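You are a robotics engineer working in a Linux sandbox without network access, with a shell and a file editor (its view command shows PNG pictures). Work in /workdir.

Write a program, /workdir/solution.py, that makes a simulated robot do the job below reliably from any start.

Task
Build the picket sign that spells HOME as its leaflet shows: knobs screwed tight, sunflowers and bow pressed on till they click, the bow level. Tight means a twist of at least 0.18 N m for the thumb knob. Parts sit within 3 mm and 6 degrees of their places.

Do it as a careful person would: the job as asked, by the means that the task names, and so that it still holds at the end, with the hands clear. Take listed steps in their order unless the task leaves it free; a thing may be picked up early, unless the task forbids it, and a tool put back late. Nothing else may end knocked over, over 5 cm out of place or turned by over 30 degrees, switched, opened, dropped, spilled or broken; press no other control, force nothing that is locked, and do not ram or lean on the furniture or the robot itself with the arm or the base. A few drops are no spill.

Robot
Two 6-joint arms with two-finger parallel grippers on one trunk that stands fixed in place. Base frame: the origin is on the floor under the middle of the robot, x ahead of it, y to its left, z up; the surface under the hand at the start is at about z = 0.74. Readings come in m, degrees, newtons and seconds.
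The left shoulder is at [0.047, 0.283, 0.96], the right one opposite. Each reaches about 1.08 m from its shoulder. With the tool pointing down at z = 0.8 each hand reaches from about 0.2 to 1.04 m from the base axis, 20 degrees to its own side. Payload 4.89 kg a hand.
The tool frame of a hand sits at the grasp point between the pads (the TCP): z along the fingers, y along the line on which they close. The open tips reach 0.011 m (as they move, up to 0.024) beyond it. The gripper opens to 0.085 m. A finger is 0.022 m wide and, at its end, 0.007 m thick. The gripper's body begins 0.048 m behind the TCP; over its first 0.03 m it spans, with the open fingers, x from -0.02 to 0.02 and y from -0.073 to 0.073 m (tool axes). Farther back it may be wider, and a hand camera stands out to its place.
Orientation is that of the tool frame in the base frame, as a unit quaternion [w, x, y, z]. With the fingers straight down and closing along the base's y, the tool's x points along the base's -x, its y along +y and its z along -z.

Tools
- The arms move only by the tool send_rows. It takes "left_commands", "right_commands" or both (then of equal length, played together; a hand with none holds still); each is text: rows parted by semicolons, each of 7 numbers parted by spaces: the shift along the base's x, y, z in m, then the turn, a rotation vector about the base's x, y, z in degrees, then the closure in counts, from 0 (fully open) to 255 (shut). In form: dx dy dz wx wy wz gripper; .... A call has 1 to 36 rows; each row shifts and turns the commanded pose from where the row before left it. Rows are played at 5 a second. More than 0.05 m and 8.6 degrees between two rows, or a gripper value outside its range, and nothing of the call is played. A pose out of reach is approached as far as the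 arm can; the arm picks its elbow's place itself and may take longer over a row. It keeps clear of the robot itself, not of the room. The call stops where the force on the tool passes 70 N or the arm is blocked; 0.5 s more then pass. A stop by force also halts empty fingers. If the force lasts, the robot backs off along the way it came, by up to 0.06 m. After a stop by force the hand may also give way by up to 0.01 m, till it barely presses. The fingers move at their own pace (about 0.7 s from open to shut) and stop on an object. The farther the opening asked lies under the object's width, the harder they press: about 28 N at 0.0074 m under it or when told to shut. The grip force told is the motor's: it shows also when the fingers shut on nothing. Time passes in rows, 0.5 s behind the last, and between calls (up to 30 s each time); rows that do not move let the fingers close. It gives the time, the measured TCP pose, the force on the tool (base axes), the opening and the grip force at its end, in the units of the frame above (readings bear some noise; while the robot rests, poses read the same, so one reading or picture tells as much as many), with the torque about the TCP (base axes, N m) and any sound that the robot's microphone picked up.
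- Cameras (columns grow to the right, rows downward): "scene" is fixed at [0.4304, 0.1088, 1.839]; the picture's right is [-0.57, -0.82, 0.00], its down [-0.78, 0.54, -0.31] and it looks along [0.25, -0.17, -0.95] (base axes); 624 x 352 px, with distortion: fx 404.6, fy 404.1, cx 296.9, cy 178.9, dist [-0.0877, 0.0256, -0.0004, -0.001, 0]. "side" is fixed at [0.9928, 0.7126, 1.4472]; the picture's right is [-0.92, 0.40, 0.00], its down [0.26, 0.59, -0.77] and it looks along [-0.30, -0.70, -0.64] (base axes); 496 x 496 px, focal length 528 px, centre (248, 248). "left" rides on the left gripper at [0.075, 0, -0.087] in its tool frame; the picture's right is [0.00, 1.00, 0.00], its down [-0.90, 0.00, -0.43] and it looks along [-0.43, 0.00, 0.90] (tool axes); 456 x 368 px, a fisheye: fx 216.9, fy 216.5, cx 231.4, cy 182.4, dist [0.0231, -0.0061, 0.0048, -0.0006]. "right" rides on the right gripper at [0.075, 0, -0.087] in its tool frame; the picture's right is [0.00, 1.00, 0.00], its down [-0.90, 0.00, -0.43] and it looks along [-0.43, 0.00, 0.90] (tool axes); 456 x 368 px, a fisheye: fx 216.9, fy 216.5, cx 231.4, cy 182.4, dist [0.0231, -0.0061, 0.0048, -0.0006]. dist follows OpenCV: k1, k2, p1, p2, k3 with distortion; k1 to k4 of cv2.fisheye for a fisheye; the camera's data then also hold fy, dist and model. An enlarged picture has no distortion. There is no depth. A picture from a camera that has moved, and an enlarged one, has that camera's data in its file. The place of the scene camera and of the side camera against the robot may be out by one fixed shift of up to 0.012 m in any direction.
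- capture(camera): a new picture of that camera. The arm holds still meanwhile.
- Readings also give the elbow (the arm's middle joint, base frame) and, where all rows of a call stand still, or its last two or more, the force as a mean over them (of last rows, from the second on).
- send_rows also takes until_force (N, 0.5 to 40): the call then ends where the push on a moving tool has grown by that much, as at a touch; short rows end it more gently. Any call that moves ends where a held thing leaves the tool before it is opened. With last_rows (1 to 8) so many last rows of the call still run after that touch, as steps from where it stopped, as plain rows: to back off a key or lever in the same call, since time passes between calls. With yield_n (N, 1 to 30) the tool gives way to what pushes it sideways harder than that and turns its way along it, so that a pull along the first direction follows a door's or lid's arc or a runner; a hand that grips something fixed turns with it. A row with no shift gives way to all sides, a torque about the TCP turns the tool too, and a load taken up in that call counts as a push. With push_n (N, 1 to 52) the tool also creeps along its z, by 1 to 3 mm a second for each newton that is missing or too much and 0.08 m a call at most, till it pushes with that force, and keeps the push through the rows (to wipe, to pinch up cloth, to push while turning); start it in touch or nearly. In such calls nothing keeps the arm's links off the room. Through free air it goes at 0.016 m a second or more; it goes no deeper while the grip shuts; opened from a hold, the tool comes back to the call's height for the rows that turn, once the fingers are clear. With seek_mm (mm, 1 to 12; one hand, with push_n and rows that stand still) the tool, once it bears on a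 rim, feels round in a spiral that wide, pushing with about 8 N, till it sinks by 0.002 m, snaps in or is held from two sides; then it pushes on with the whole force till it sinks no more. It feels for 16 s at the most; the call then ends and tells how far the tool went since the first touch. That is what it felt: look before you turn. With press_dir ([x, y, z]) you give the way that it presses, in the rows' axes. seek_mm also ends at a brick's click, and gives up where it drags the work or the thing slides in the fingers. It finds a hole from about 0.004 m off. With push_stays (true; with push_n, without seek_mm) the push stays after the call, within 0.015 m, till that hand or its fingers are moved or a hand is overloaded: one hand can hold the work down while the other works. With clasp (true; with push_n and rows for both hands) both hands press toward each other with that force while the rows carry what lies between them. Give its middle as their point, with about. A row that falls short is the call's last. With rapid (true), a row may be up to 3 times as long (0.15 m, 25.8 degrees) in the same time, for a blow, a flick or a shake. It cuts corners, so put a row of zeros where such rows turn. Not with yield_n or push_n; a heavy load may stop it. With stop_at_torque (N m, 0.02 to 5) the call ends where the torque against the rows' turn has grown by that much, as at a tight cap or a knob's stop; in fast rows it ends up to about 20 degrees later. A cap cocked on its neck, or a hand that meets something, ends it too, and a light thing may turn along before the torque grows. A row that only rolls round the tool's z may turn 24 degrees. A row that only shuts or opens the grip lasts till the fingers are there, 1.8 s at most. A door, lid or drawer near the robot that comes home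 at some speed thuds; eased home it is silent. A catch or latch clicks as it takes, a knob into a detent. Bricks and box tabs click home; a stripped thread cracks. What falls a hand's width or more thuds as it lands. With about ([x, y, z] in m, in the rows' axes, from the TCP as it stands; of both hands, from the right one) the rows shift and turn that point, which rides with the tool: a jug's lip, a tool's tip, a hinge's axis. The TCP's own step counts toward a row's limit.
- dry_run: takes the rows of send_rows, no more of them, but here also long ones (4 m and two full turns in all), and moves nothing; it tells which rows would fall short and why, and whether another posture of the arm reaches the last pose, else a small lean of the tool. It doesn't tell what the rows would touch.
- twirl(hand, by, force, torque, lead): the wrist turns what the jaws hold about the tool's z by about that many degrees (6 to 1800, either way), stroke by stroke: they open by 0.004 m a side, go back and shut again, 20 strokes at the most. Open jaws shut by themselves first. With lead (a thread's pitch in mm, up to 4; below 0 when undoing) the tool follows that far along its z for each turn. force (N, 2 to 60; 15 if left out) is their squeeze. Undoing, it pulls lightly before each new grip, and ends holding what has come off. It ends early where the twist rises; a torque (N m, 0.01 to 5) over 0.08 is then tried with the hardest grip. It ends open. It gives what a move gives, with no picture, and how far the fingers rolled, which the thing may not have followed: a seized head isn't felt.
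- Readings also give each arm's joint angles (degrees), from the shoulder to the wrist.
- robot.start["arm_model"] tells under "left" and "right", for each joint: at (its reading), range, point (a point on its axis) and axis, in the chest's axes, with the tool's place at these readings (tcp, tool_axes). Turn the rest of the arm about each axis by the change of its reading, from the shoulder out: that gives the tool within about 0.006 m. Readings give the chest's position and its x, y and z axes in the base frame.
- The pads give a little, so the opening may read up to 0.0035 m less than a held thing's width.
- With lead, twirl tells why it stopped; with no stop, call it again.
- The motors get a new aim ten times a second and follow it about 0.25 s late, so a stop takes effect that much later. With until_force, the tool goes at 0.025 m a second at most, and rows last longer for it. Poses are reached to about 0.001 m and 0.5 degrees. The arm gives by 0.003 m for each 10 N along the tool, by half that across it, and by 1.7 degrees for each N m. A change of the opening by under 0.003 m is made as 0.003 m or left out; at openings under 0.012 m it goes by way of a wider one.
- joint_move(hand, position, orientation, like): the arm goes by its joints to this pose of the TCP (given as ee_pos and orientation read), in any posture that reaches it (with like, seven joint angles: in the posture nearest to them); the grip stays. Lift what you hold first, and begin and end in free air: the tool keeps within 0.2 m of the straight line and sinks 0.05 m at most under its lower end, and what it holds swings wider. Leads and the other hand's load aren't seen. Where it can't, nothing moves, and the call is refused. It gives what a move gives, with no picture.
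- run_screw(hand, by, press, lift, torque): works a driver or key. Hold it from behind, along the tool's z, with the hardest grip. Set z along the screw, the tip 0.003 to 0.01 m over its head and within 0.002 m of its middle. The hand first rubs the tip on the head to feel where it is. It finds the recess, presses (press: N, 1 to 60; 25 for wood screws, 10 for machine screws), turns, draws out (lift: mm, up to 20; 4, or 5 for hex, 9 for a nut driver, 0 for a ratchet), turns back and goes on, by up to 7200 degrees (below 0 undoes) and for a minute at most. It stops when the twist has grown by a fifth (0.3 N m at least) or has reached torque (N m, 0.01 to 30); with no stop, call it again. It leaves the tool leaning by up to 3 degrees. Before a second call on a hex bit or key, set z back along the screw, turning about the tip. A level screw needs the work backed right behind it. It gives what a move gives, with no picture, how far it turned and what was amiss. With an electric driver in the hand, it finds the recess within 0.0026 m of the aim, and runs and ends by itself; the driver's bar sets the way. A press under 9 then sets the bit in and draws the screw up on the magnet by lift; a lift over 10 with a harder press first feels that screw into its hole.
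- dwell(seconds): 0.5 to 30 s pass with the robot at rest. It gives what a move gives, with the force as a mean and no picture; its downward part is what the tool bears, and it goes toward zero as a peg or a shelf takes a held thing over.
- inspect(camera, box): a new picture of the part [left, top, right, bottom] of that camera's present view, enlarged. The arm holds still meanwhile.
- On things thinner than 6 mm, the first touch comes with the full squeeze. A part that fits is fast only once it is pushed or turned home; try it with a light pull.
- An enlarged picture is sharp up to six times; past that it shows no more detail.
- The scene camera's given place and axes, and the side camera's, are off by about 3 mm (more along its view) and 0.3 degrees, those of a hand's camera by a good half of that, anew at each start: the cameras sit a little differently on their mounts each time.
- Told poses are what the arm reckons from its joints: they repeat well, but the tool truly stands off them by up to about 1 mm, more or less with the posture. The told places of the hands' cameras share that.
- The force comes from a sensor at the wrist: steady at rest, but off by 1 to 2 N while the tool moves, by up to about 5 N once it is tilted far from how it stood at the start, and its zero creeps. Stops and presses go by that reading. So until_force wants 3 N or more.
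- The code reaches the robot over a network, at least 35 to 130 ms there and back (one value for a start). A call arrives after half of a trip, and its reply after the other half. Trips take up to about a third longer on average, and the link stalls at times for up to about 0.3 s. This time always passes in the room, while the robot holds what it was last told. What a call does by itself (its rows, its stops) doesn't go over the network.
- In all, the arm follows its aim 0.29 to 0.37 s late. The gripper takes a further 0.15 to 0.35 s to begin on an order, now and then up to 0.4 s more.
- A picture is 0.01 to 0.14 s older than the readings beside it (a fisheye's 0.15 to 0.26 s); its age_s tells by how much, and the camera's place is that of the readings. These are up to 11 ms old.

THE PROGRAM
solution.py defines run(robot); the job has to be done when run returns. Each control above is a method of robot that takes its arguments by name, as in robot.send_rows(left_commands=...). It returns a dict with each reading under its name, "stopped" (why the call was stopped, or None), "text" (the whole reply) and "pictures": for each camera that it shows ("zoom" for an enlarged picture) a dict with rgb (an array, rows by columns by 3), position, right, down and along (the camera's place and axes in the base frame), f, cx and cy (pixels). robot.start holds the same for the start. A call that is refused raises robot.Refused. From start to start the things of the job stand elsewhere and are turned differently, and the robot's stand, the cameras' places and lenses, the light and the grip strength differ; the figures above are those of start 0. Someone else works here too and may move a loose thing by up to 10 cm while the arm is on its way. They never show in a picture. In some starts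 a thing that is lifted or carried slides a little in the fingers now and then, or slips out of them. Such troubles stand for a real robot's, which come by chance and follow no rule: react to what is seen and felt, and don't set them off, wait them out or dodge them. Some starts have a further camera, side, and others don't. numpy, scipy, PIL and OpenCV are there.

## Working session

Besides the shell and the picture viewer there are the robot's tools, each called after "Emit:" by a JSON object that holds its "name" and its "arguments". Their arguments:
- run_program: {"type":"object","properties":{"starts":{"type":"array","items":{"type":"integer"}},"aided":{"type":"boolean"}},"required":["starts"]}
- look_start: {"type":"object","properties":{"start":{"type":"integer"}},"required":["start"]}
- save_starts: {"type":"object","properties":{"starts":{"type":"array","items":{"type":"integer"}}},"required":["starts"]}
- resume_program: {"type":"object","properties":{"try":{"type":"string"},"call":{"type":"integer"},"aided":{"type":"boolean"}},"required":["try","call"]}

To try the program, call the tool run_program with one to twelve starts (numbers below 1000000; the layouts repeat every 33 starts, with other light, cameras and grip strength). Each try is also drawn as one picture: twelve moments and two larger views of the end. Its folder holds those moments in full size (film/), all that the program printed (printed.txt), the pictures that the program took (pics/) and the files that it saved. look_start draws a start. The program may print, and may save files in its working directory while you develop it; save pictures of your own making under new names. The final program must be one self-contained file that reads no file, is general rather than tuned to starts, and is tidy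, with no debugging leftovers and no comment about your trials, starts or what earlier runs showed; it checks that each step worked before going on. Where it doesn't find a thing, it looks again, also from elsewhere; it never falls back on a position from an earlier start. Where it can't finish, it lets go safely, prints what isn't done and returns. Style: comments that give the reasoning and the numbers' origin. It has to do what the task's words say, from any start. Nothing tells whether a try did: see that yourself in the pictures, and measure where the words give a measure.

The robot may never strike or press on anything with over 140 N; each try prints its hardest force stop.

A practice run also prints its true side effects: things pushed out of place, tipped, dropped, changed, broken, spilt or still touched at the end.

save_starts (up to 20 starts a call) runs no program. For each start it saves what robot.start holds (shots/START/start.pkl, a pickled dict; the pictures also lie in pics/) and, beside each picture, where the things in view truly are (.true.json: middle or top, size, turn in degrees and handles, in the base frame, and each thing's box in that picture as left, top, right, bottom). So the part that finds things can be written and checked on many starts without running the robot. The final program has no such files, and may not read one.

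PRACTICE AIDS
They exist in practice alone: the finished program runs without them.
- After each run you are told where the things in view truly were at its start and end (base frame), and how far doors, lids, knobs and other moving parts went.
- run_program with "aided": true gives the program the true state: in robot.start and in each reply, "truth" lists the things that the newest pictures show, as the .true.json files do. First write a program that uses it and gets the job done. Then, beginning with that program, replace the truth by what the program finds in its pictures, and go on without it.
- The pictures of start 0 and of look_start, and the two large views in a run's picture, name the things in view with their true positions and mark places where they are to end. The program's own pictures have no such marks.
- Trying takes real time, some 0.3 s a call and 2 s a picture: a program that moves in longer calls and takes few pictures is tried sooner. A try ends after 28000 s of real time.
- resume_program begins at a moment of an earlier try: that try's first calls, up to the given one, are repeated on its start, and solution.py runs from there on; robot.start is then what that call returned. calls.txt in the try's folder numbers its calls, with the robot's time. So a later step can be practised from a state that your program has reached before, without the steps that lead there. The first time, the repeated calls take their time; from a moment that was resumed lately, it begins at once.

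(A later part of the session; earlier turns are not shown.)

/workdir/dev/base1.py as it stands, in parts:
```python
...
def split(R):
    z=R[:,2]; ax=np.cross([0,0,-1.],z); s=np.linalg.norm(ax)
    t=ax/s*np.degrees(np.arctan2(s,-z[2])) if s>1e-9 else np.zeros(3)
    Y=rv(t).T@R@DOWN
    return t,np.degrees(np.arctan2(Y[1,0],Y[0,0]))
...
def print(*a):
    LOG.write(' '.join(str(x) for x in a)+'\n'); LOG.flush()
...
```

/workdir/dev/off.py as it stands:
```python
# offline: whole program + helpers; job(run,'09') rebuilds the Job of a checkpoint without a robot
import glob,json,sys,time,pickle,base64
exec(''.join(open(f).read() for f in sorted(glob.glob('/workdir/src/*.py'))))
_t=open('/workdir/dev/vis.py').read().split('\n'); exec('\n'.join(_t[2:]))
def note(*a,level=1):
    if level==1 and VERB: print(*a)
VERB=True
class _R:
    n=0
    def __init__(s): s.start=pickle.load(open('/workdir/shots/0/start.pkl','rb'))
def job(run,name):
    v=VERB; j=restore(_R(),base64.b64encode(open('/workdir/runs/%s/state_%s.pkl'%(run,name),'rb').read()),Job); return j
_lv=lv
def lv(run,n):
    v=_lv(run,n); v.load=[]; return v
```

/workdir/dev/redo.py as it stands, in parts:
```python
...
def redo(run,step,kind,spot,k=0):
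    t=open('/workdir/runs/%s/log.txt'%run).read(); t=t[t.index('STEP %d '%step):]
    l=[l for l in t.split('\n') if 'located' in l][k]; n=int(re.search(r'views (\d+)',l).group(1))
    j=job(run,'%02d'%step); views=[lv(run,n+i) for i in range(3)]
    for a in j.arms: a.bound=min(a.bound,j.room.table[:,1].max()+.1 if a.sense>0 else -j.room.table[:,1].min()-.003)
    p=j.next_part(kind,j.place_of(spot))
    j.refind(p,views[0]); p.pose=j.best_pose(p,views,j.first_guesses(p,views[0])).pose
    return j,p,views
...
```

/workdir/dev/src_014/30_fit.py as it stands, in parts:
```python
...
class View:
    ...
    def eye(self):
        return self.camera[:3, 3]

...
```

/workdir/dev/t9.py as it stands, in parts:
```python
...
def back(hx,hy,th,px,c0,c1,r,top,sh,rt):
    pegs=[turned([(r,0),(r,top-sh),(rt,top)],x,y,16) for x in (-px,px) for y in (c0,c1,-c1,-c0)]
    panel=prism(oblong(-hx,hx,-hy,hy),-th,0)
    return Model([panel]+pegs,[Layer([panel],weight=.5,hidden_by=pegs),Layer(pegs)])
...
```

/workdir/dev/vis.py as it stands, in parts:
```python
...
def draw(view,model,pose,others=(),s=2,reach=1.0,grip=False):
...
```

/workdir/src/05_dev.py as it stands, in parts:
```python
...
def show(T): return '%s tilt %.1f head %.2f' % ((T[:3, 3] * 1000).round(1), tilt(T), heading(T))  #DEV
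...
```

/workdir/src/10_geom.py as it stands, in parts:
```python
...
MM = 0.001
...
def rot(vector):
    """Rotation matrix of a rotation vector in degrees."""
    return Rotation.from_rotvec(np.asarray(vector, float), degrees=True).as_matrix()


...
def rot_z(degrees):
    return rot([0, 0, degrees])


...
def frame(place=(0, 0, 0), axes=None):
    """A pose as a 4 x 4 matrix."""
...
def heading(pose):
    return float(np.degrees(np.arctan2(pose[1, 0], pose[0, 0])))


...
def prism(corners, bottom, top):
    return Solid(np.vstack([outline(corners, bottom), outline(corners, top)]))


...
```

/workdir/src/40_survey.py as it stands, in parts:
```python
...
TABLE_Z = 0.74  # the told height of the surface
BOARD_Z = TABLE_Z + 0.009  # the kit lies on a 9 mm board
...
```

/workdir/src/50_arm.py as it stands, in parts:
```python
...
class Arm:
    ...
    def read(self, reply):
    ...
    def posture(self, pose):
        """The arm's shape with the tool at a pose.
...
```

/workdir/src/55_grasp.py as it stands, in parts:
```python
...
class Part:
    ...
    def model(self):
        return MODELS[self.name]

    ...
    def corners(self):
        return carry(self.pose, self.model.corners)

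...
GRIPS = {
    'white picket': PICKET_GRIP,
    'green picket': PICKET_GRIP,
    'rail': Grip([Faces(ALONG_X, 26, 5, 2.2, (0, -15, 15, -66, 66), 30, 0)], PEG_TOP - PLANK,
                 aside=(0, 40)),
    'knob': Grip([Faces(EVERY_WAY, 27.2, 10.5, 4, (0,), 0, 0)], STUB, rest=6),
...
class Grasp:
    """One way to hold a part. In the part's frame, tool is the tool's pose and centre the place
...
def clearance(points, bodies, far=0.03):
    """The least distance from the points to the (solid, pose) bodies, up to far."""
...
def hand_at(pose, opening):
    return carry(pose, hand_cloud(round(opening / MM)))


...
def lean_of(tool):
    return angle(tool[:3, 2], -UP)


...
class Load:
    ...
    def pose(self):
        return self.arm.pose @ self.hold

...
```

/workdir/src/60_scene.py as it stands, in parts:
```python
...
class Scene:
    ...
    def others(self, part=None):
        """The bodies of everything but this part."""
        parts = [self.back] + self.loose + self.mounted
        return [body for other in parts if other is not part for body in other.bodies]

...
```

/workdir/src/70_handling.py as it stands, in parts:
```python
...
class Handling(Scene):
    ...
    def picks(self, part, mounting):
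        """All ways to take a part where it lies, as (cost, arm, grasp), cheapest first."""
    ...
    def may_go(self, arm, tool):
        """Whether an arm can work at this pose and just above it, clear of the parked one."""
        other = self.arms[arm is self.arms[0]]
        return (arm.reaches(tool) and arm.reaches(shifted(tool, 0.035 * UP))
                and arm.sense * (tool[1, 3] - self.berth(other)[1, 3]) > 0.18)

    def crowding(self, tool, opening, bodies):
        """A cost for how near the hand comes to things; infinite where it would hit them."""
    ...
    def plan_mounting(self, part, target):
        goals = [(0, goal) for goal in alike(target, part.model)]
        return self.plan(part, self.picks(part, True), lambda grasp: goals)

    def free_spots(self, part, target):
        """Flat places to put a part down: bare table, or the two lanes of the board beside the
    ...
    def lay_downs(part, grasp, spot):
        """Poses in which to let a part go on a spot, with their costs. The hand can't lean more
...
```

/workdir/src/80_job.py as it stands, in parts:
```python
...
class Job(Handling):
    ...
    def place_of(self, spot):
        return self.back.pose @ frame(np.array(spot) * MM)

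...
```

```bash
cd /workdir; cat dev/vis.py; cat dev/ev.sh dev/lg.sh dev/sub.py build.py; time python3 dev/redo.py
```

```text
import glob,json,sys,time
exec(''.join(open(f).read() for f in sorted(glob.glob('/workdir/src/[1-4]*.py'))))
np.set_printoptions(precision=3,suppress=True,linewidth=200)
sys.path.insert(0,'/workdir/dev'); sys.path.insert(0,'/workdir')
from util import load
from mont import mont
import pickle
def mount_of(start,side):
    c=start['pictures'][side]; m=start['arm_model'][side]
    T=frame(start[side+'_ee_pos'],Rotation.from_matrix(np.array(m['tool_axes']).T).as_matrix())
    A=Rotation.from_matrix(np.array([c['right'],c['down'],c['along']]).T).as_matrix()
    return inverse(T)@frame(c['position'],A)
def draw(view,model,pose,others=(),s=2,reach=1.0,grip=False):
    im=cv2.resize(view.rgb.astype(np.uint8)[:,:,::-1],None,fx=s,fy=s,interpolation=cv2.INTER_CUBIC).copy()
    for L in model.layers:
        p,n=contour(view,L,pose,others)
        if len(p)<4: continue
        o,w=find_edges(view,L,p,n,reach*MM)
        for u,oo,ww in zip(view.project(p),o,w):
            cv2.circle(im,tuple(np.round(((u+.5)*s-.5)*16).astype(int).tolist()),12,(0,255,0) if ww>.3 and abs(oo)<.4*MM*reach else (0,0,255),-1,cv2.LINE_AA,4)
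    if grip:
        for so,T in view.gripper:
            w=carry(T,so.corners)
            if (view.local(w)[:,2]>0.005).all(): cv2.polylines(im,[cv2.convexHull(((view.project(w)+.5)*s).astype(np.int32))],True,(255,255,0),1)
    return im
def rect(view,pose,z,hx,hy,res=0.1,grid=5):
    xs=np.arange(hx,-hx,-res); ys=np.arange(hy,-hy,-res)
    P=np.stack(np.broadcast_arrays(xs[:,None],ys[None,:],z),-1)*MM
    im=view.colours(view.project(carry(pose,P))).astype(np.uint8)[:,:,::-1].copy()
    if grid:
        for x in range(-200,201,grid):
            for y in range(-200,201,grid):
                cv2.circle(im,(int(round((hy-y)/res)),int(round((hx-x)/res))),2 if x==0 or y==0 else 1,(255,0,255),-1)
    return im
def show(T): return '%s tilt %.2f head %.2f'%((T[:3,3]*1000).round(2),tilt(T),heading(T))
def lv(run,n):
    d=pickle.load(open(glob.glob('/workdir/runs/%s/v%03d.pkl'%(run,n))[0],'rb'))
    d['shot']['rgb']=cv2.imdecode(np.frombuffer(d['jpg'],np.uint8),1)
    v=View(d['shot'],d['tool'],d['mount'],d['opening']); v.side=d['side']; v.number=n; v.time=d['time']
    if d['tint'] is not None: v.paint=paint(v,d['tint'])
    return v
def truth(start):
    for cam in ('scene','side'):
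        f='/workdir/shots/%d/pics/000_%s.true.json'%(start%33,cam)
        try: yield from json.load(open(f))['things']; return
        except FileNotFoundError: pass
COL={'table':(200,130,60),'board':(110,170,210),'white':(255,255,255),'green':(120,220,120),'leaf':(0,120,0),'brown':(30,50,110),'black':(30,30,30),'yellow':(0,220,255),'red':(0,0,255)}
def planpic(plan):
    im=np.full(plan.seen.shape+(3,),(128,0,128),np.uint8); im[plan.seen]=(128,128,128)
    for k,c in COL.items(): im[plan.masks[k]]=c
    return im
for d in /workdir/runs/$1*; do echo "== $(basename $d)"; awk '/^STEP/{s=$0; next} /[A-Z]{4,}/{if(s){print substr(s,1,40); s=""} print}' $d/log.txt | cut -c1-${2:-170} | uniq -c | sed 's/^ *1 //' | head -${3:-40}; done
grep -vE "shows|flat |stock|refit|refind|letters|checkpoint|wreath \[-" /workdir/runs/$1*/log.txt | cut -c1-${2:-200}
def sub(f,a,b):
    f='/workdir/src/'+f if '/' not in f else f
    t=open(f).read(); assert t.count(a)==1,(f,t.count(a),a); open(f,'w').write(t.replace(a,b))
def between(f,a,b,new):
    f='/workdir/src/'+f if '/' not in f else f
    t=open(f).read(); assert t.count(a)==1,(f,t.count(a),a); i=t.index(a); j=t.index(b,i+1) if b else len(t)
    open(f,'w').write(t[:i]+new+t[j:])
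import glob,sys,base64,pickle
final='final' in sys.argv
extra=[a for a in sys.argv[1:] if a.endswith('.py')]
t=''.join(open(f).read() for f in sorted(glob.glob('/workdir/src/*.py'))+extra)
for a in sys.argv[1:]:
    if a.endswith('.pkl'):
        b=open(a,'rb').read(); t=t.replace('STATE = None  #DEV','STATE = %r  #DEV'%base64.b64encode(b)); print('resume at call',pickle.loads(b)['n'])
if final: t=''.join(l for l in t.splitlines(True) if not l.rstrip().endswith('#DEV'))
open('/workdir/solution.py','w').write(t); compile(t,'s','exec'); print(len(t.splitlines()),'lines')
    refind [(0.9, [-13.0, -3.0], 5.0)]
      flat 0.35 [ 681.11 -398.01  753.67] tilt 0.37 head 3.33 free 0.76 [ 680.94 -394.98  753.65] tilt 19.09 head 3.48
('015_start1', 3, 'green picket', (0, -99, 0)) [ 680.94 -394.98  753.65] tilt 19.09 head 3.48
    inf
    inf
    t 0.0 5.3
    refind [(0.85, [-10.0, -1.0], 345.0)]
      flat 0.30 [610.4  161.57 750.89] tilt 0.08 head -15.96 free 0.76 [607.71 162.46 763.51] tilt 32.42 head -16.02
('015_start13', 3, 'green picket', (0, -99, 0)) [607.71 162.46 763.51] tilt 32.42 head -16.02
    ('left', (0, 52, -40), 0, 'open', 0.068, 'cost 6.0', 'leans 32 0', '[ 636.4 -114.1  763. ] tilt 0.00 head -0.26')
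    ('left', (90, 15.6, 0), -20, 'open', 0.0316, 'cost 6.2', 'leans 12 20', '[628.98 464.94 740.  ] tilt 0.00 head -0.26')
    t 0.7 5.0
    refind [(0.71, [-10.0, 2.0], 0.0)]
      flat 0.64 [604.66 177.45 743.32] tilt 0.06 head 3.33 free 0.78 [612.43 177.46 747.43] tilt 49.07 head 10.01
('015_start8', 7, 'knob', (-62, 99, 18)) [612.43 177.46 747.43] tilt 49.07 head 10.01
    inf
    ('left', (180, 27.2, 0), 30, 'open', 0.0432, 'cost 3.4', 'leans 19 25', '[716.81 115.2  749.78] tilt 5.00 head -149.64')
    t 0.0 0.9
    refind [(0.82, [-4.0, -6.0], 0.0)]
      flat 0.54 [ 696.18 -558.09  741.67] tilt 0.06 head -4.92 free 0.73 [ 696.96 -555.11  743.15] tilt 16.97 head 4.56
('015_start18', 9, 'knob', (-62, -99, 18)) [ 696.96 -555.11  743.15] tilt 16.97 head 4.56
    inf
    ('right', (150, 27.2, 0), 10, 'open', 0.0432, 'cost 1.1', 'leans 10 10', '[ 636.11 -323.35  749.  ] tilt 0.00 head -120.03')
    t 0.0 0.6
    refind [(0.63, [-2.0, -0.0], -2.0)]
      flat 0.60 [950.08 -64.46 756.89] tilt 0.25 head -0.02 free 0.61 [950.01 -64.44 756.79] tilt 1.01 head -0.09
('015_start8', 4, 'rail', (62, 0, 9)) [950.08 -64.46 756.89] tilt 0.25 head -0.02
    ('right', (90, 26, 0), -30, 'open', 0.042, 'cost 7.2', 'leans 30 30', '[849.16 -65.21 772.  ] tilt 0.00 head 0.19')
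    inf
    t 0.1 0.4
    refind [(0.69, [1.0, -4.0], 170.0)]
      flat 0.48 [890.25 265.55 741.38] tilt 0.08 head 169.36 free 0.51 [889.63 265.44 741.75] tilt 5.40 head 167.12
('015_start4', 18, 'bow', (18, 33, 34.7)) [890.25 265.55 741.38] tilt 0.08 head 169.36
    inf
    inf
    t 0.1 1.3
    inf
    inf
    t 0.0 1.2
    inf
    ('left', (180, 46, 0), -80, 'open', 0.062, 'cost 17.5', 'leans 10 45', '[705.56 247.42 754.9 ] tilt 35.00 head 149.65')
    t 0.0 1.4
    inf
    ('left', (180, 46, 0), -170, 'open', 0.062, 'cost 25.8', 'leans 10 45', '[705.56 247.42 762.11] tilt 125.00 head -30.35')
    t 0.0 3.1
real	0m28.124s
user	0m28.118s
sys	0m0.142s
```

```bash
cd /workdir; cat > /tmp/a.py <<'EOF'
exec(open('/workdir/dev/redo.py').read().split("if __name__")[0])
j,p,views=redo('015_start1',3,'green picket',(0,-99,0))
print([ (a.side,a.bound) for a in j.arms], j.room.table, j.room.board, show(j.back.pose))
for m in (True,False):
    pk=j.picks(p,m); print(m,len(pk))
    for c,a,g in pk[:12]:
        t=p.pose@g.tool
        pts=hand_at(t,g.width+.008)
        print('  %.1f'%c,a.side,g.name,g.pitch,'lean %.0f'%lean_of(t),'crowd',j.crowding(t,g.width+.008,j.others(p)),'low',pts[:,2].min(), 'gap',clearance(pts,j.others(p)))
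a=j.arms[1]
for faces in GRIPS[p.kind].faces:
  for spin in faces.spins:
    g=Grasp(faces,spin,0,0,np.zeros(3)); t=p.pose@g.tool
    print(g.name,a.posture(t),j.may_go(a,t),lean_of(t))
print(p.pose)
im=[draw(v,p.model,p.pose,s=1) for v in views]
cv2.imwrite('/workdir/m.png',np.hstack([cv2.resize(i,(600,480)) for i in im]))
EOF
python3 /tmp/a.py
```

```text
    refind [(0.9, [-13.0, -3.0], 5.0)]
      flat 0.35 [ 681.11 -398.01  753.67] tilt 0.37 head 3.33 free 0.76 [ 680.94 -394.98  753.65] tilt 19.09 head 3.48
[('left', np.float64(0.7579997539520263)), ('right', np.float64(0.5929999561309814))] [[ 0.446  0.658]
 [ 0.446 -0.596]
 [ 1.25  -0.596]
 [ 1.25   0.658]] [[ 0.4619 -0.4067]
 [ 0.821  -0.4086]
 [ 0.8255  0.448 ]
 [ 0.4664  0.4499]] [632.79  21.95 763.  ] tilt 0.00 head 0.12
True 0
False 4
  2.8 right (270, 15.6, 0) -20 lean 2 crowd 0.0 low 0.7653716943417743 gap 0.03
  2.8 right (90, 15.6, 0) 20 lean 2 crowd 0.0 low 0.7653716943417743 gap 0.03
  3.2 right (270, 15.6, 0) -30 lean 11 crowd 0.0 low 0.7646592658435296 gap 0.03
  3.3 right (90, 15.6, 0) 30 lean 11 crowd 0.0 low 0.7646592658435296 gap 0.03
(0, 52, 0) Posture(stretch=np.float64(0.6274353352576008), bearing=np.float64(-18.063566792002735), twist=np.float64(22.727185534062553), out=np.float64(0.6481463332551007), low=np.float64(0.944406589444523)) False 19.093979861607348
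(180, 52, 0) Posture(stretch=np.float64(0.6274353352576008), bearing=np.float64(-18.063566792002735), twist=np.float64(-157.27281446593747), out=np.float64(0.6481463332551007), low=np.float64(0.944406589444523)) False 19.093979861607348
(0, 15.6, 0) Posture(stretch=np.float64(0.6294702296742756), bearing=np.float64(-18.3948232975636), twist=np.float64(23.07373976364826), out=np.float64(0.6510695150167258), low=np.float64(0.9552974614508336)) False 19.093979861607348
(180, 15.6, 0) Posture(stretch=np.float64(0.6294702296742756), bearing=np.float64(-18.3948232975636), twist=np.float64(-156.92626023635177), out=np.float64(0.6510695150167258), low=np.float64(0.9552974614508336)) False 19.093979861607348
(90, 15.6, 0) Posture(stretch=np.float64(0.6294702296742756), bearing=np.float64(-18.3948232975636), twist=np.float64(113.07373976364825), out=np.float64(0.6510695150167258), low=np.float64(0.9552974614508336)) False 19.093979861607348
(270, 15.6, 0) Posture(stretch=np.float64(0.6294702296742756), bearing=np.float64(-18.3948232975636), twist=np.float64(-66.92626023635175), out=np.float64(0.6510695150167258), low=np.float64(0.9552974614508336)) False 19.093979861607348
[[ 0.9979 -0.0646 -0.001   0.6809]
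 [ 0.0607  0.943  -0.3271 -0.395 ]
 [ 0.0221  0.3264  0.945   0.7536]
 [ 0.      0.      0.      1.    ]]
```

View /workdir/m.png

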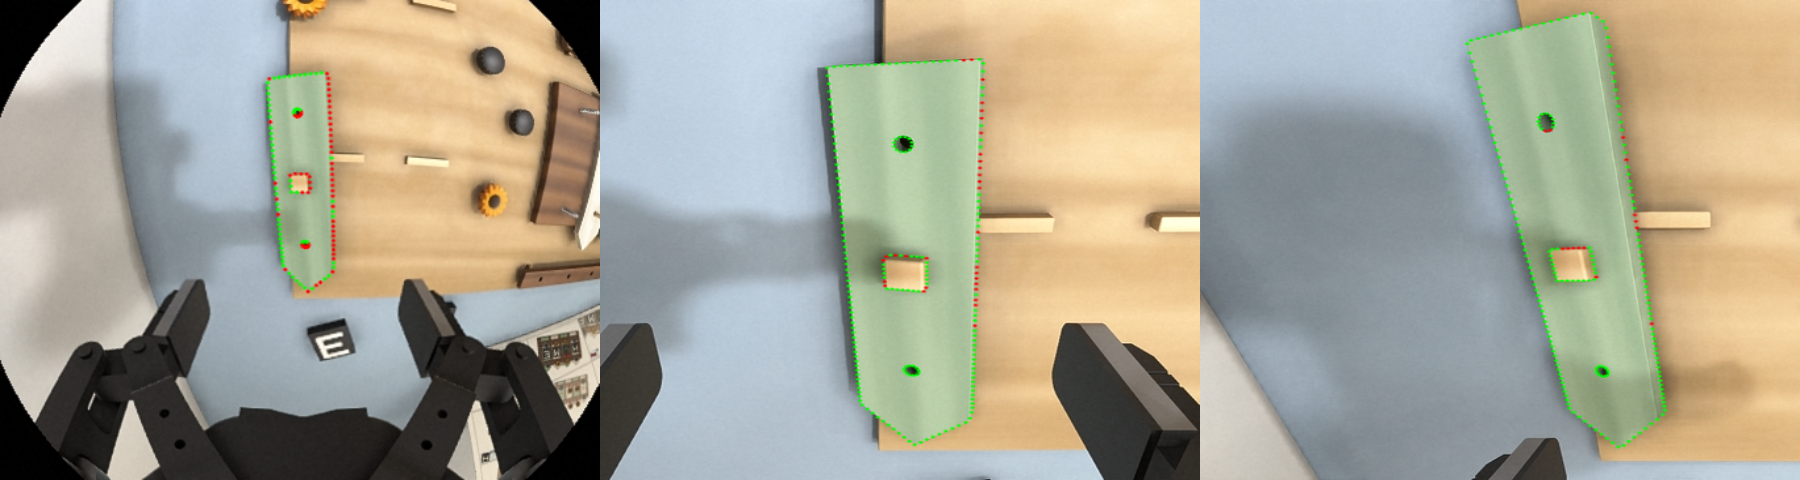

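```bash
cd /workdir; cat > /tmp/a.py <<'EOF'
exec(open('/workdir/dev/redo.py').read().split("if __name__")[0])
j,p,views=redo('015_start1',3,'green picket',(0,-99,0))
target=j.place_of((0,-99,0))
sp=j.free_spots(p,target); print(len(sp))
pk=j.picks(p,False); lying=p.pose
for s in sp[:40]:
    p.pose=s; on=j.plan_mounting(p,target).cost; p.pose=lying
    r=[]
    for c,a,g in pk[:2]:
        for e,goal in j.lay_downs(p,g,s):
            t=goal@g.tool; r.append((j.may_go(a,t),round(a.posture(t).out,2),j.crowding(t,g.width+.004,j.others(p))))
    print(s[:3,3],'%.1f'%on,r)
print([(o.kind,o.pose[:3,3].round(2)) for o in j.loose])
EOF
python3 /tmp/a.py | cut -c1-260
```

```text
    refind [(0.9, [-13.0, -3.0], 5.0)]
      flat 0.35 [ 681.11 -398.01  753.67] tilt 0.37 head 3.33 free 0.76 [ 680.94 -394.98  753.65] tilt 19.09 head 3.48
84
[ 0.6238 -0.4581  0.74  ] inf [(np.True_, np.float64(0.56), 0.0), (np.False_, np.float64(0.69), 0.0), (np.True_, np.float64(0.56), 0.0), (np.False_, np.float64(0.69), 0.0)]
[ 0.6538 -0.458   0.74  ] inf [(np.True_, np.float64(0.56), 0.0), (np.False_, np.float64(0.7), 0.0), (np.True_, np.float64(0.56), 0.0), (np.False_, np.float64(0.7), 0.0)]
[ 0.5938 -0.4581  0.74  ] inf [(np.True_, np.float64(0.56), 0.0), (np.False_, np.float64(0.69), 0.0), (np.True_, np.float64(0.56), 0.0), (np.False_, np.float64(0.69), 0.0)]
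[ 0.6838 -0.4579  0.74  ] inf [(np.True_, np.float64(0.56), 0.0), (np.False_, np.float64(0.7), 0.0), (np.True_, np.float64(0.56), 0.0), (np.False_, np.float64(0.7), 0.0)]
[ 0.7138 -0.4579  0.74  ] inf [(np.True_, np.float64(0.56), 0.0), (np.False_, np.float64(0.7), 0.0), (np.True_, np.float64(0.56), 0.0), (np.False_, np.float64(0.7), 0.0)]
[ 0.7438 -0.4578  0.74  ] inf [(np.True_, np.float64(0.56), 0.0), (np.False_, np.float64(0.71), 0.0), (np.True_, np.float64(0.56), 0.0), (np.False_, np.float64(0.71), 0.0)]
[ 0.7738 -0.4578  0.74  ] inf [(np.True_, np.float64(0.56), 0.0), (np.False_, np.float64(0.71), 0.0), (np.True_, np.float64(0.56), 0.0), (np.False_, np.float64(0.71), 0.0)]
[ 0.6238 -0.4881  0.74  ] inf [(np.True_, np.float64(0.58), 0.0), (np.False_, np.float64(0.72), 0.0), (np.True_, np.float64(0.58), 0.0), (np.False_, np.float64(0.72), 0.0)]
[ 0.6538 -0.488   0.74  ] inf [(np.True_, np.float64(0.58), 0.0), (np.False_, np.float64(0.72), 0.0), (np.True_, np.float64(0.58), 0.0), (np.False_, np.float64(0.72), 0.0)]
[ 0.5938 -0.4881  0.74  ] inf [(np.True_, np.float64(0.58), 0.0), (np.False_, np.float64(0.71), 0.0), (np.True_, np.float64(0.58), 0.0), (np.False_, np.float64(0.71), 0.0)]
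[ 0.6838 -0.4879  0.74  ] inf [(np.True_, np.float64(0.58), 0.0), (np.False_, np.float64(0.72), 0.0), (np.True_, np.float64(0.58), 0.0), (np.False_, np.float64(0.72), 0.0)]
[ 0.8038 -0.4577  0.74  ] inf [(np.True_, np.float64(0.56), 0.0), (np.False_, np.float64(0.71), 0.0), (np.True_, np.float64(0.56), 0.0), (np.False_, np.float64(0.71), 0.0)]
[ 0.7138 -0.4879  0.74  ] inf [(np.True_, np.float64(0.58), 0.0), (np.False_, np.float64(0.73), 0.0), (np.True_, np.float64(0.58), 0.0), (np.False_, np.float64(0.73), 0.0)]
[ 0.7438 -0.4878  0.74  ] inf [(np.True_, np.float64(0.58), 0.0), (np.False_, np.float64(0.73), 0.0), (np.True_, np.float64(0.58), 0.0), (np.False_, np.float64(0.73), 0.0)]
[ 0.8338 -0.4576  0.74  ] inf [(np.True_, np.float64(0.56), 0.0), (np.False_, np.float64(0.71), 0.0), (np.True_, np.float64(0.56), 0.0), (np.False_, np.float64(0.71), 0.0)]
[ 0.7738 -0.4878  0.74  ] inf [(np.True_, np.float64(0.58), 0.0), (np.False_, np.float64(0.73), 0.0), (np.True_, np.float64(0.58), 0.0), (np.False_, np.float64(0.73), 0.0)]
[ 0.6239 -0.5181  0.74  ] inf [(np.False_, np.float64(0.6), 0.0), (np.False_, np.float64(0.74), 0.0), (np.False_, np.float64(0.6), 0.0), (np.False_, np.float64(0.74), 0.0)]
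[ 0.6539 -0.518   0.74  ] inf [(np.False_, np.float64(0.6), 0.0), (np.False_, np.float64(0.74), 0.0), (np.False_, np.float64(0.6), 0.0), (np.False_, np.float64(0.74), 0.0)]
[ 0.5939 -0.5181  0.74  ] inf [(np.False_, np.float64(0.6), 0.0), (np.False_, np.float64(0.74), 0.0), (np.False_, np.float64(0.6), 0.0), (np.False_, np.float64(0.74), 0.0)]
[ 0.6839 -0.5179  0.74  ] inf [(np.False_, np.float64(0.61), 0.0), (np.False_, np.float64(0.75), 0.0), (np.False_, np.float64(0.61), 0.0), (np.False_, np.float64(0.75), 0.0)]
[ 0.8038 -0.4877  0.74  ] inf [(np.True_, np.float64(0.59), 0.0), (np.False_, np.float64(0.73), 0.0), (np.True_, np.float64(0.59), 0.0), (np.False_, np.float64(0.73), 0.0)]
[ 0.8638 -0.4576  0.74  ] inf [(np.True_, np.float64(0.56), 0.0), (np.False_, np.float64(0.71), 0.0), (np.True_, np.float64(0.56), 0.0), (np.False_, np.float64(0.71), 0.0)]
[ 0.7139 -0.5179  0.74  ] inf [(np.False_, np.float64(0.61), 0.0), (np.False_, np.float64(0.75), 0.0), (np.False_, np.float64(0.61), 0.0), (np.False_, np.float64(0.75), 0.0)]
[ 0.7439 -0.5178  0.74  ] inf [(np.False_, np.float64(0.61), 0.0), (np.False_, np.float64(0.75), 0.0), (np.False_, np.float64(0.61), 0.0), (np.False_, np.float64(0.75), 0.0)]
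[ 0.8338 -0.4876  0.74  ] inf [(np.True_, np.float64(0.59), 0.0), (np.False_, np.float64(0.74), 0.0), (np.True_, np.float64(0.59), 0.0), (np.False_, np.float64(0.74), 0.0)]
[ 0.8938 -0.4575  0.74  ] inf [(np.True_, np.float64(0.56), 0.0), (np.False_, np.float64(0.71), 0.0), (np.True_, np.float64(0.56), 0.0), (np.False_, np.float64(0.71), 0.0)]
[ 0.7739 -0.5178  0.74  ] inf [(np.False_, np.float64(0.61), 0.0), (np.False_, np.float64(0.76), 0.0), (np.False_, np.float64(0.61), 0.0), (np.False_, np.float64(0.76), 0.0)]
[ 0.8638 -0.4876  0.74  ] inf [(np.True_, np.float64(0.59), 0.0), (np.False_, np.float64(0.74), 0.0), (np.True_, np.float64(0.59), 0.0), (np.False_, np.float64(0.74), 0.0)]
[ 0.8039 -0.5177  0.74  ] inf [(np.False_, np.float64(0.61), 0.0), (np.False_, np.float64(0.76), 0.0), (np.False_, np.float64(0.61), 0.0), (np.False_, np.float64(0.76), 0.0)]
[ 0.9238 -0.4575  0.74  ] inf [(np.True_, np.float64(0.56), 0.0), (np.False_, np.float64(0.72), 0.0), (np.True_, np.float64(0.56), 0.0), (np.False_, np.float64(0.72), 0.0)]
[ 0.8339 -0.5176  0.74  ] inf [(np.False_, np.float64(0.61), 0.0), (np.False_, np.float64(0.76), 0.0), (np.False_, np.float64(0.61), 0.0), (np.False_, np.float64(0.76), 0.0)]
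[ 0.8938 -0.4875  0.74  ] inf [(np.True_, np.float64(0.59), 0.0), (np.False_, np.float64(0.74), 0.0), (np.True_, np.float64(0.59), 0.0), (np.False_, np.float64(0.74), 0.0)]
[ 0.8639 -0.5176  0.74  ] inf [(np.False_, np.float64(0.61), 0.0), (np.False_, np.float64(0.76), 0.0), (np.False_, np.float64(0.61), 0.0), (np.False_, np.float64(0.76), 0.0)]
[ 0.9238 -0.4875  0.74  ] inf [(np.True_, np.float64(0.59), 0.0), (np.False_, np.float64(0.74), 0.0), (np.True_, np.float64(0.59), 0.0), (np.False_, np.float64(0.74), 0.0)]
[ 0.8939 -0.5175  0.74  ] inf [(np.False_, np.float64(0.61), 0.0), (np.False_, np.float64(0.77), 0.0), (np.False_, np.float64(0.61), 0.0), (np.False_, np.float64(0.77), 0.0)]
[ 0.9239 -0.5175  0.74  ] inf [(np.False_, np.float64(0.61), 0.0), (np.False_, np.float64(0.77), 0.0), (np.False_, np.float64(0.61), 0.0), (np.False_, np.float64(0.77), 0.0)]
[0.6218 0.5019 0.74  ] 2.1 [(np.False_, np.float64(-0.37), 0.0), (np.False_, np.float64(-0.18), 0.0), (np.False_, np.float64(-0.37), 0.0), (np.False_, np.float64(-0.18), 0.0)]
[0.6518 0.502  0.74  ] 2.1 [(np.False_, np.float64(-0.36), 0.0), (np.False_, np.float64(-0.18), 0.0), (np.False_, np.float64(-0.36), 0.0), (np.False_, np.float64(-0.18), 0.0)]
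[0.5918 0.5019 0.74  ] 2.1 [(np.False_, np.float64(-0.37), 0.0), (np.False_, np.float64(-0.18), 0.0), (np.False_, np.float64(-0.37), 0.0), (np.False_, np.float64(-0.18), 0.0)]
[0.6818 0.5021 0.74  ] 2.1 [(np.False_, np.float64(-0.36), 0.0), (np.False_, np.float64(-0.18), 0.0), (np.False_, np.float64(-0.36), 0.0), (np.False_, np.float64(-0.18), 0.0)]
[('rail', array([0.5 , 0.02, 0.76])), ('rail', array([0.8 , 0.02, 0.76])), ('green picket', array([ 0.68, -0.39,  0.75])), ('plaque', array([ 0.86, -0.22,  0.75])), ('plaque', array([ 0.89, -0.36,  0.75])), ('plaque', array([0.77, 0.32, 0.75])), ('plaque', arr
```

```bash
cd /workdir; cat > /tmp/a.py <<'EOF'
exec(open('/workdir/dev/redo.py').read().split("if __name__")[0])
j,p,views=redo('015_start4',18,'bow',(18,33,34.7))
print(j.room.board, j.room.leaflet[0][1][:3,3], heading(j.room.leaflet[0][1]))
im=[draw(v,p.model,p.pose,s=1) for v in views]
cv2.imwrite('/workdir/m.png',np.hstack([cv2.resize(i,(600,480)) for i in im]))
board = [(prism(j.room.board / MM, TABLE_Z / MM - 9, BOARD_Z / MM), np.eye(4))]
for turn in (0,90):
  if turn:
    mid=p.middle; p.pose=frame(mid,rot_z(169)@rot([0,turn,0]))@frame(-p.model.middle); p.pose[2,3]+=0.74-p.corners[:,2].min()
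  for m in (True,False):
    pk=j.picks(p,m); print(turn,m,len(pk))
    for c,a,g in pk[:8]:
        t=p.pose@g.tool
        pts=hand_at(t,g.width+.008)
        print('  %.1f'%c,a.side,g.name,g.pitch,'lean %.0f'%lean_of(t),'crowd',j.crowding(t,g.width+.008,j.others(p)),'low %.4f board %.4f gap %.4f leaf %.4f'%(pts[:,2].min(),clearance(pts,board),clearance(pts,j.others(p)),clearance(pts,j.room.leaflet)))
EOF
python3 /tmp/a.py | cut -c1-260
```

```text
    refind [(0.69, [1.0, -4.0], 170.0)]
      flat 0.48 [890.25 265.55 741.38] tilt 0.08 head 169.36 free 0.51 [889.63 265.44 741.75] tilt 5.40 head 167.12
[[ 0.5115 -0.3919]
 [ 0.8744 -0.3956]
 [ 0.8832  0.4657]
 [ 0.5202  0.4694]] [0.9665 0.1105 0.74  ] -6.159164428710938
0 True 15
  0.0 left (180, 46, 0) 0 lean 0 crowd inf low 0.7449 board -0.0040 gap 0.0300 leaf 0.0300
  0.2 left (180, 46, 0) -5 lean 5 crowd inf low 0.7448 board -0.0042 gap 0.0300 leaf 0.0300
  0.2 left (180, 46, 0) 5 lean 5 crowd inf low 0.7447 board -0.0026 gap 0.0300 leaf 0.0300
  0.5 left (180, 46, 0) -10 lean 10 crowd inf low 0.7446 board -0.0044 gap 0.0300 leaf 0.0300
  0.5 left (180, 46, 0) 10 lean 10 crowd inf low 0.7446 board -0.0013 gap 0.0300 leaf 0.0300
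  0.7 left (270, 11.4, 0) 0 lean 0 crowd inf low 0.7437 board -0.0053 gap 0.0300 leaf 0.0300
  0.8 left (90, 11.4, 0) 0 lean 0 crowd inf low 0.7437 board -0.0053 gap 0.0300 leaf 0.0300
  0.9 left (270, 11.4, 0) -5 lean 5 crowd inf low 0.7435 board -0.0055 gap 0.0300 leaf 0.0300
0 False 26
  0.0 left (180, 46, 0) 0 lean 0 crowd inf low 0.7449 board -0.0040 gap 0.0300 leaf 0.0300
  0.5 left (180, 46, 0) -10 lean 10 crowd inf low 0.7446 board -0.0044 gap 0.0300 leaf 0.0300
  0.5 left (180, 46, 0) 10 lean 10 crowd inf low 0.7446 board -0.0013 gap 0.0300 leaf 0.0300
  0.7 left (270, 11.4, 0) 0 lean 0 crowd inf low 0.7437 board -0.0053 gap 0.0300 leaf 0.0300
  0.8 left (90, 11.4, 0) 0 lean 0 crowd inf low 0.7437 board -0.0053 gap 0.0300 leaf 0.0300
  1.2 left (270, 11.4, 0) -10 lean 10 crowd inf low 0.7433 board -0.0057 gap 0.0300 leaf 0.0300
  1.2 left (270, 11.4, 0) 10 lean 10 crowd inf low 0.7433 board -0.0053 gap 0.0300 leaf 0.0300
  1.2 left (180, 46, 0) -20 lean 20 crowd inf low 0.7442 board -0.0048 gap 0.0300 leaf 0.0300
90 True 0
90 False 21
  0.0 left (180, 46, 0) 90 lean 0 crowd inf low 0.7450 board -0.0040 gap 0.0300 leaf 0.0300
  0.5 left (180, 46, 0) 80 lean 10 crowd inf low 0.7431 board -0.0059 gap 0.0300 leaf 0.0300
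  0.5 left (180, 46, 0) 100 lean 10 crowd inf low 0.7431 board -0.0028 gap 0.0300 leaf 0.0300
  1.0 left (180, 46, 0) 90 lean 0 crowd inf low 0.7470 board -0.0020 gap 0.0300 leaf 0.0300
  1.2 left (180, 46, 0) 70 lean 20 crowd inf low 0.7414 board -0.0065 gap 0.0300 leaf 0.0300
  1.5 left (180, 46, 0) 80 lean 10 crowd inf low 0.7451 board -0.0039 gap 0.0300 leaf 0.0300
  1.5 left (180, 46, 0) 100 lean 10 crowd inf low 0.7451 board -0.0008 gap 0.0300 leaf 0.0300
  1.6 left (0, 46, 0) -70 lean 20 crowd inf low 0.7414 board -0.0065 gap 0.0300 leaf 0.0300
```

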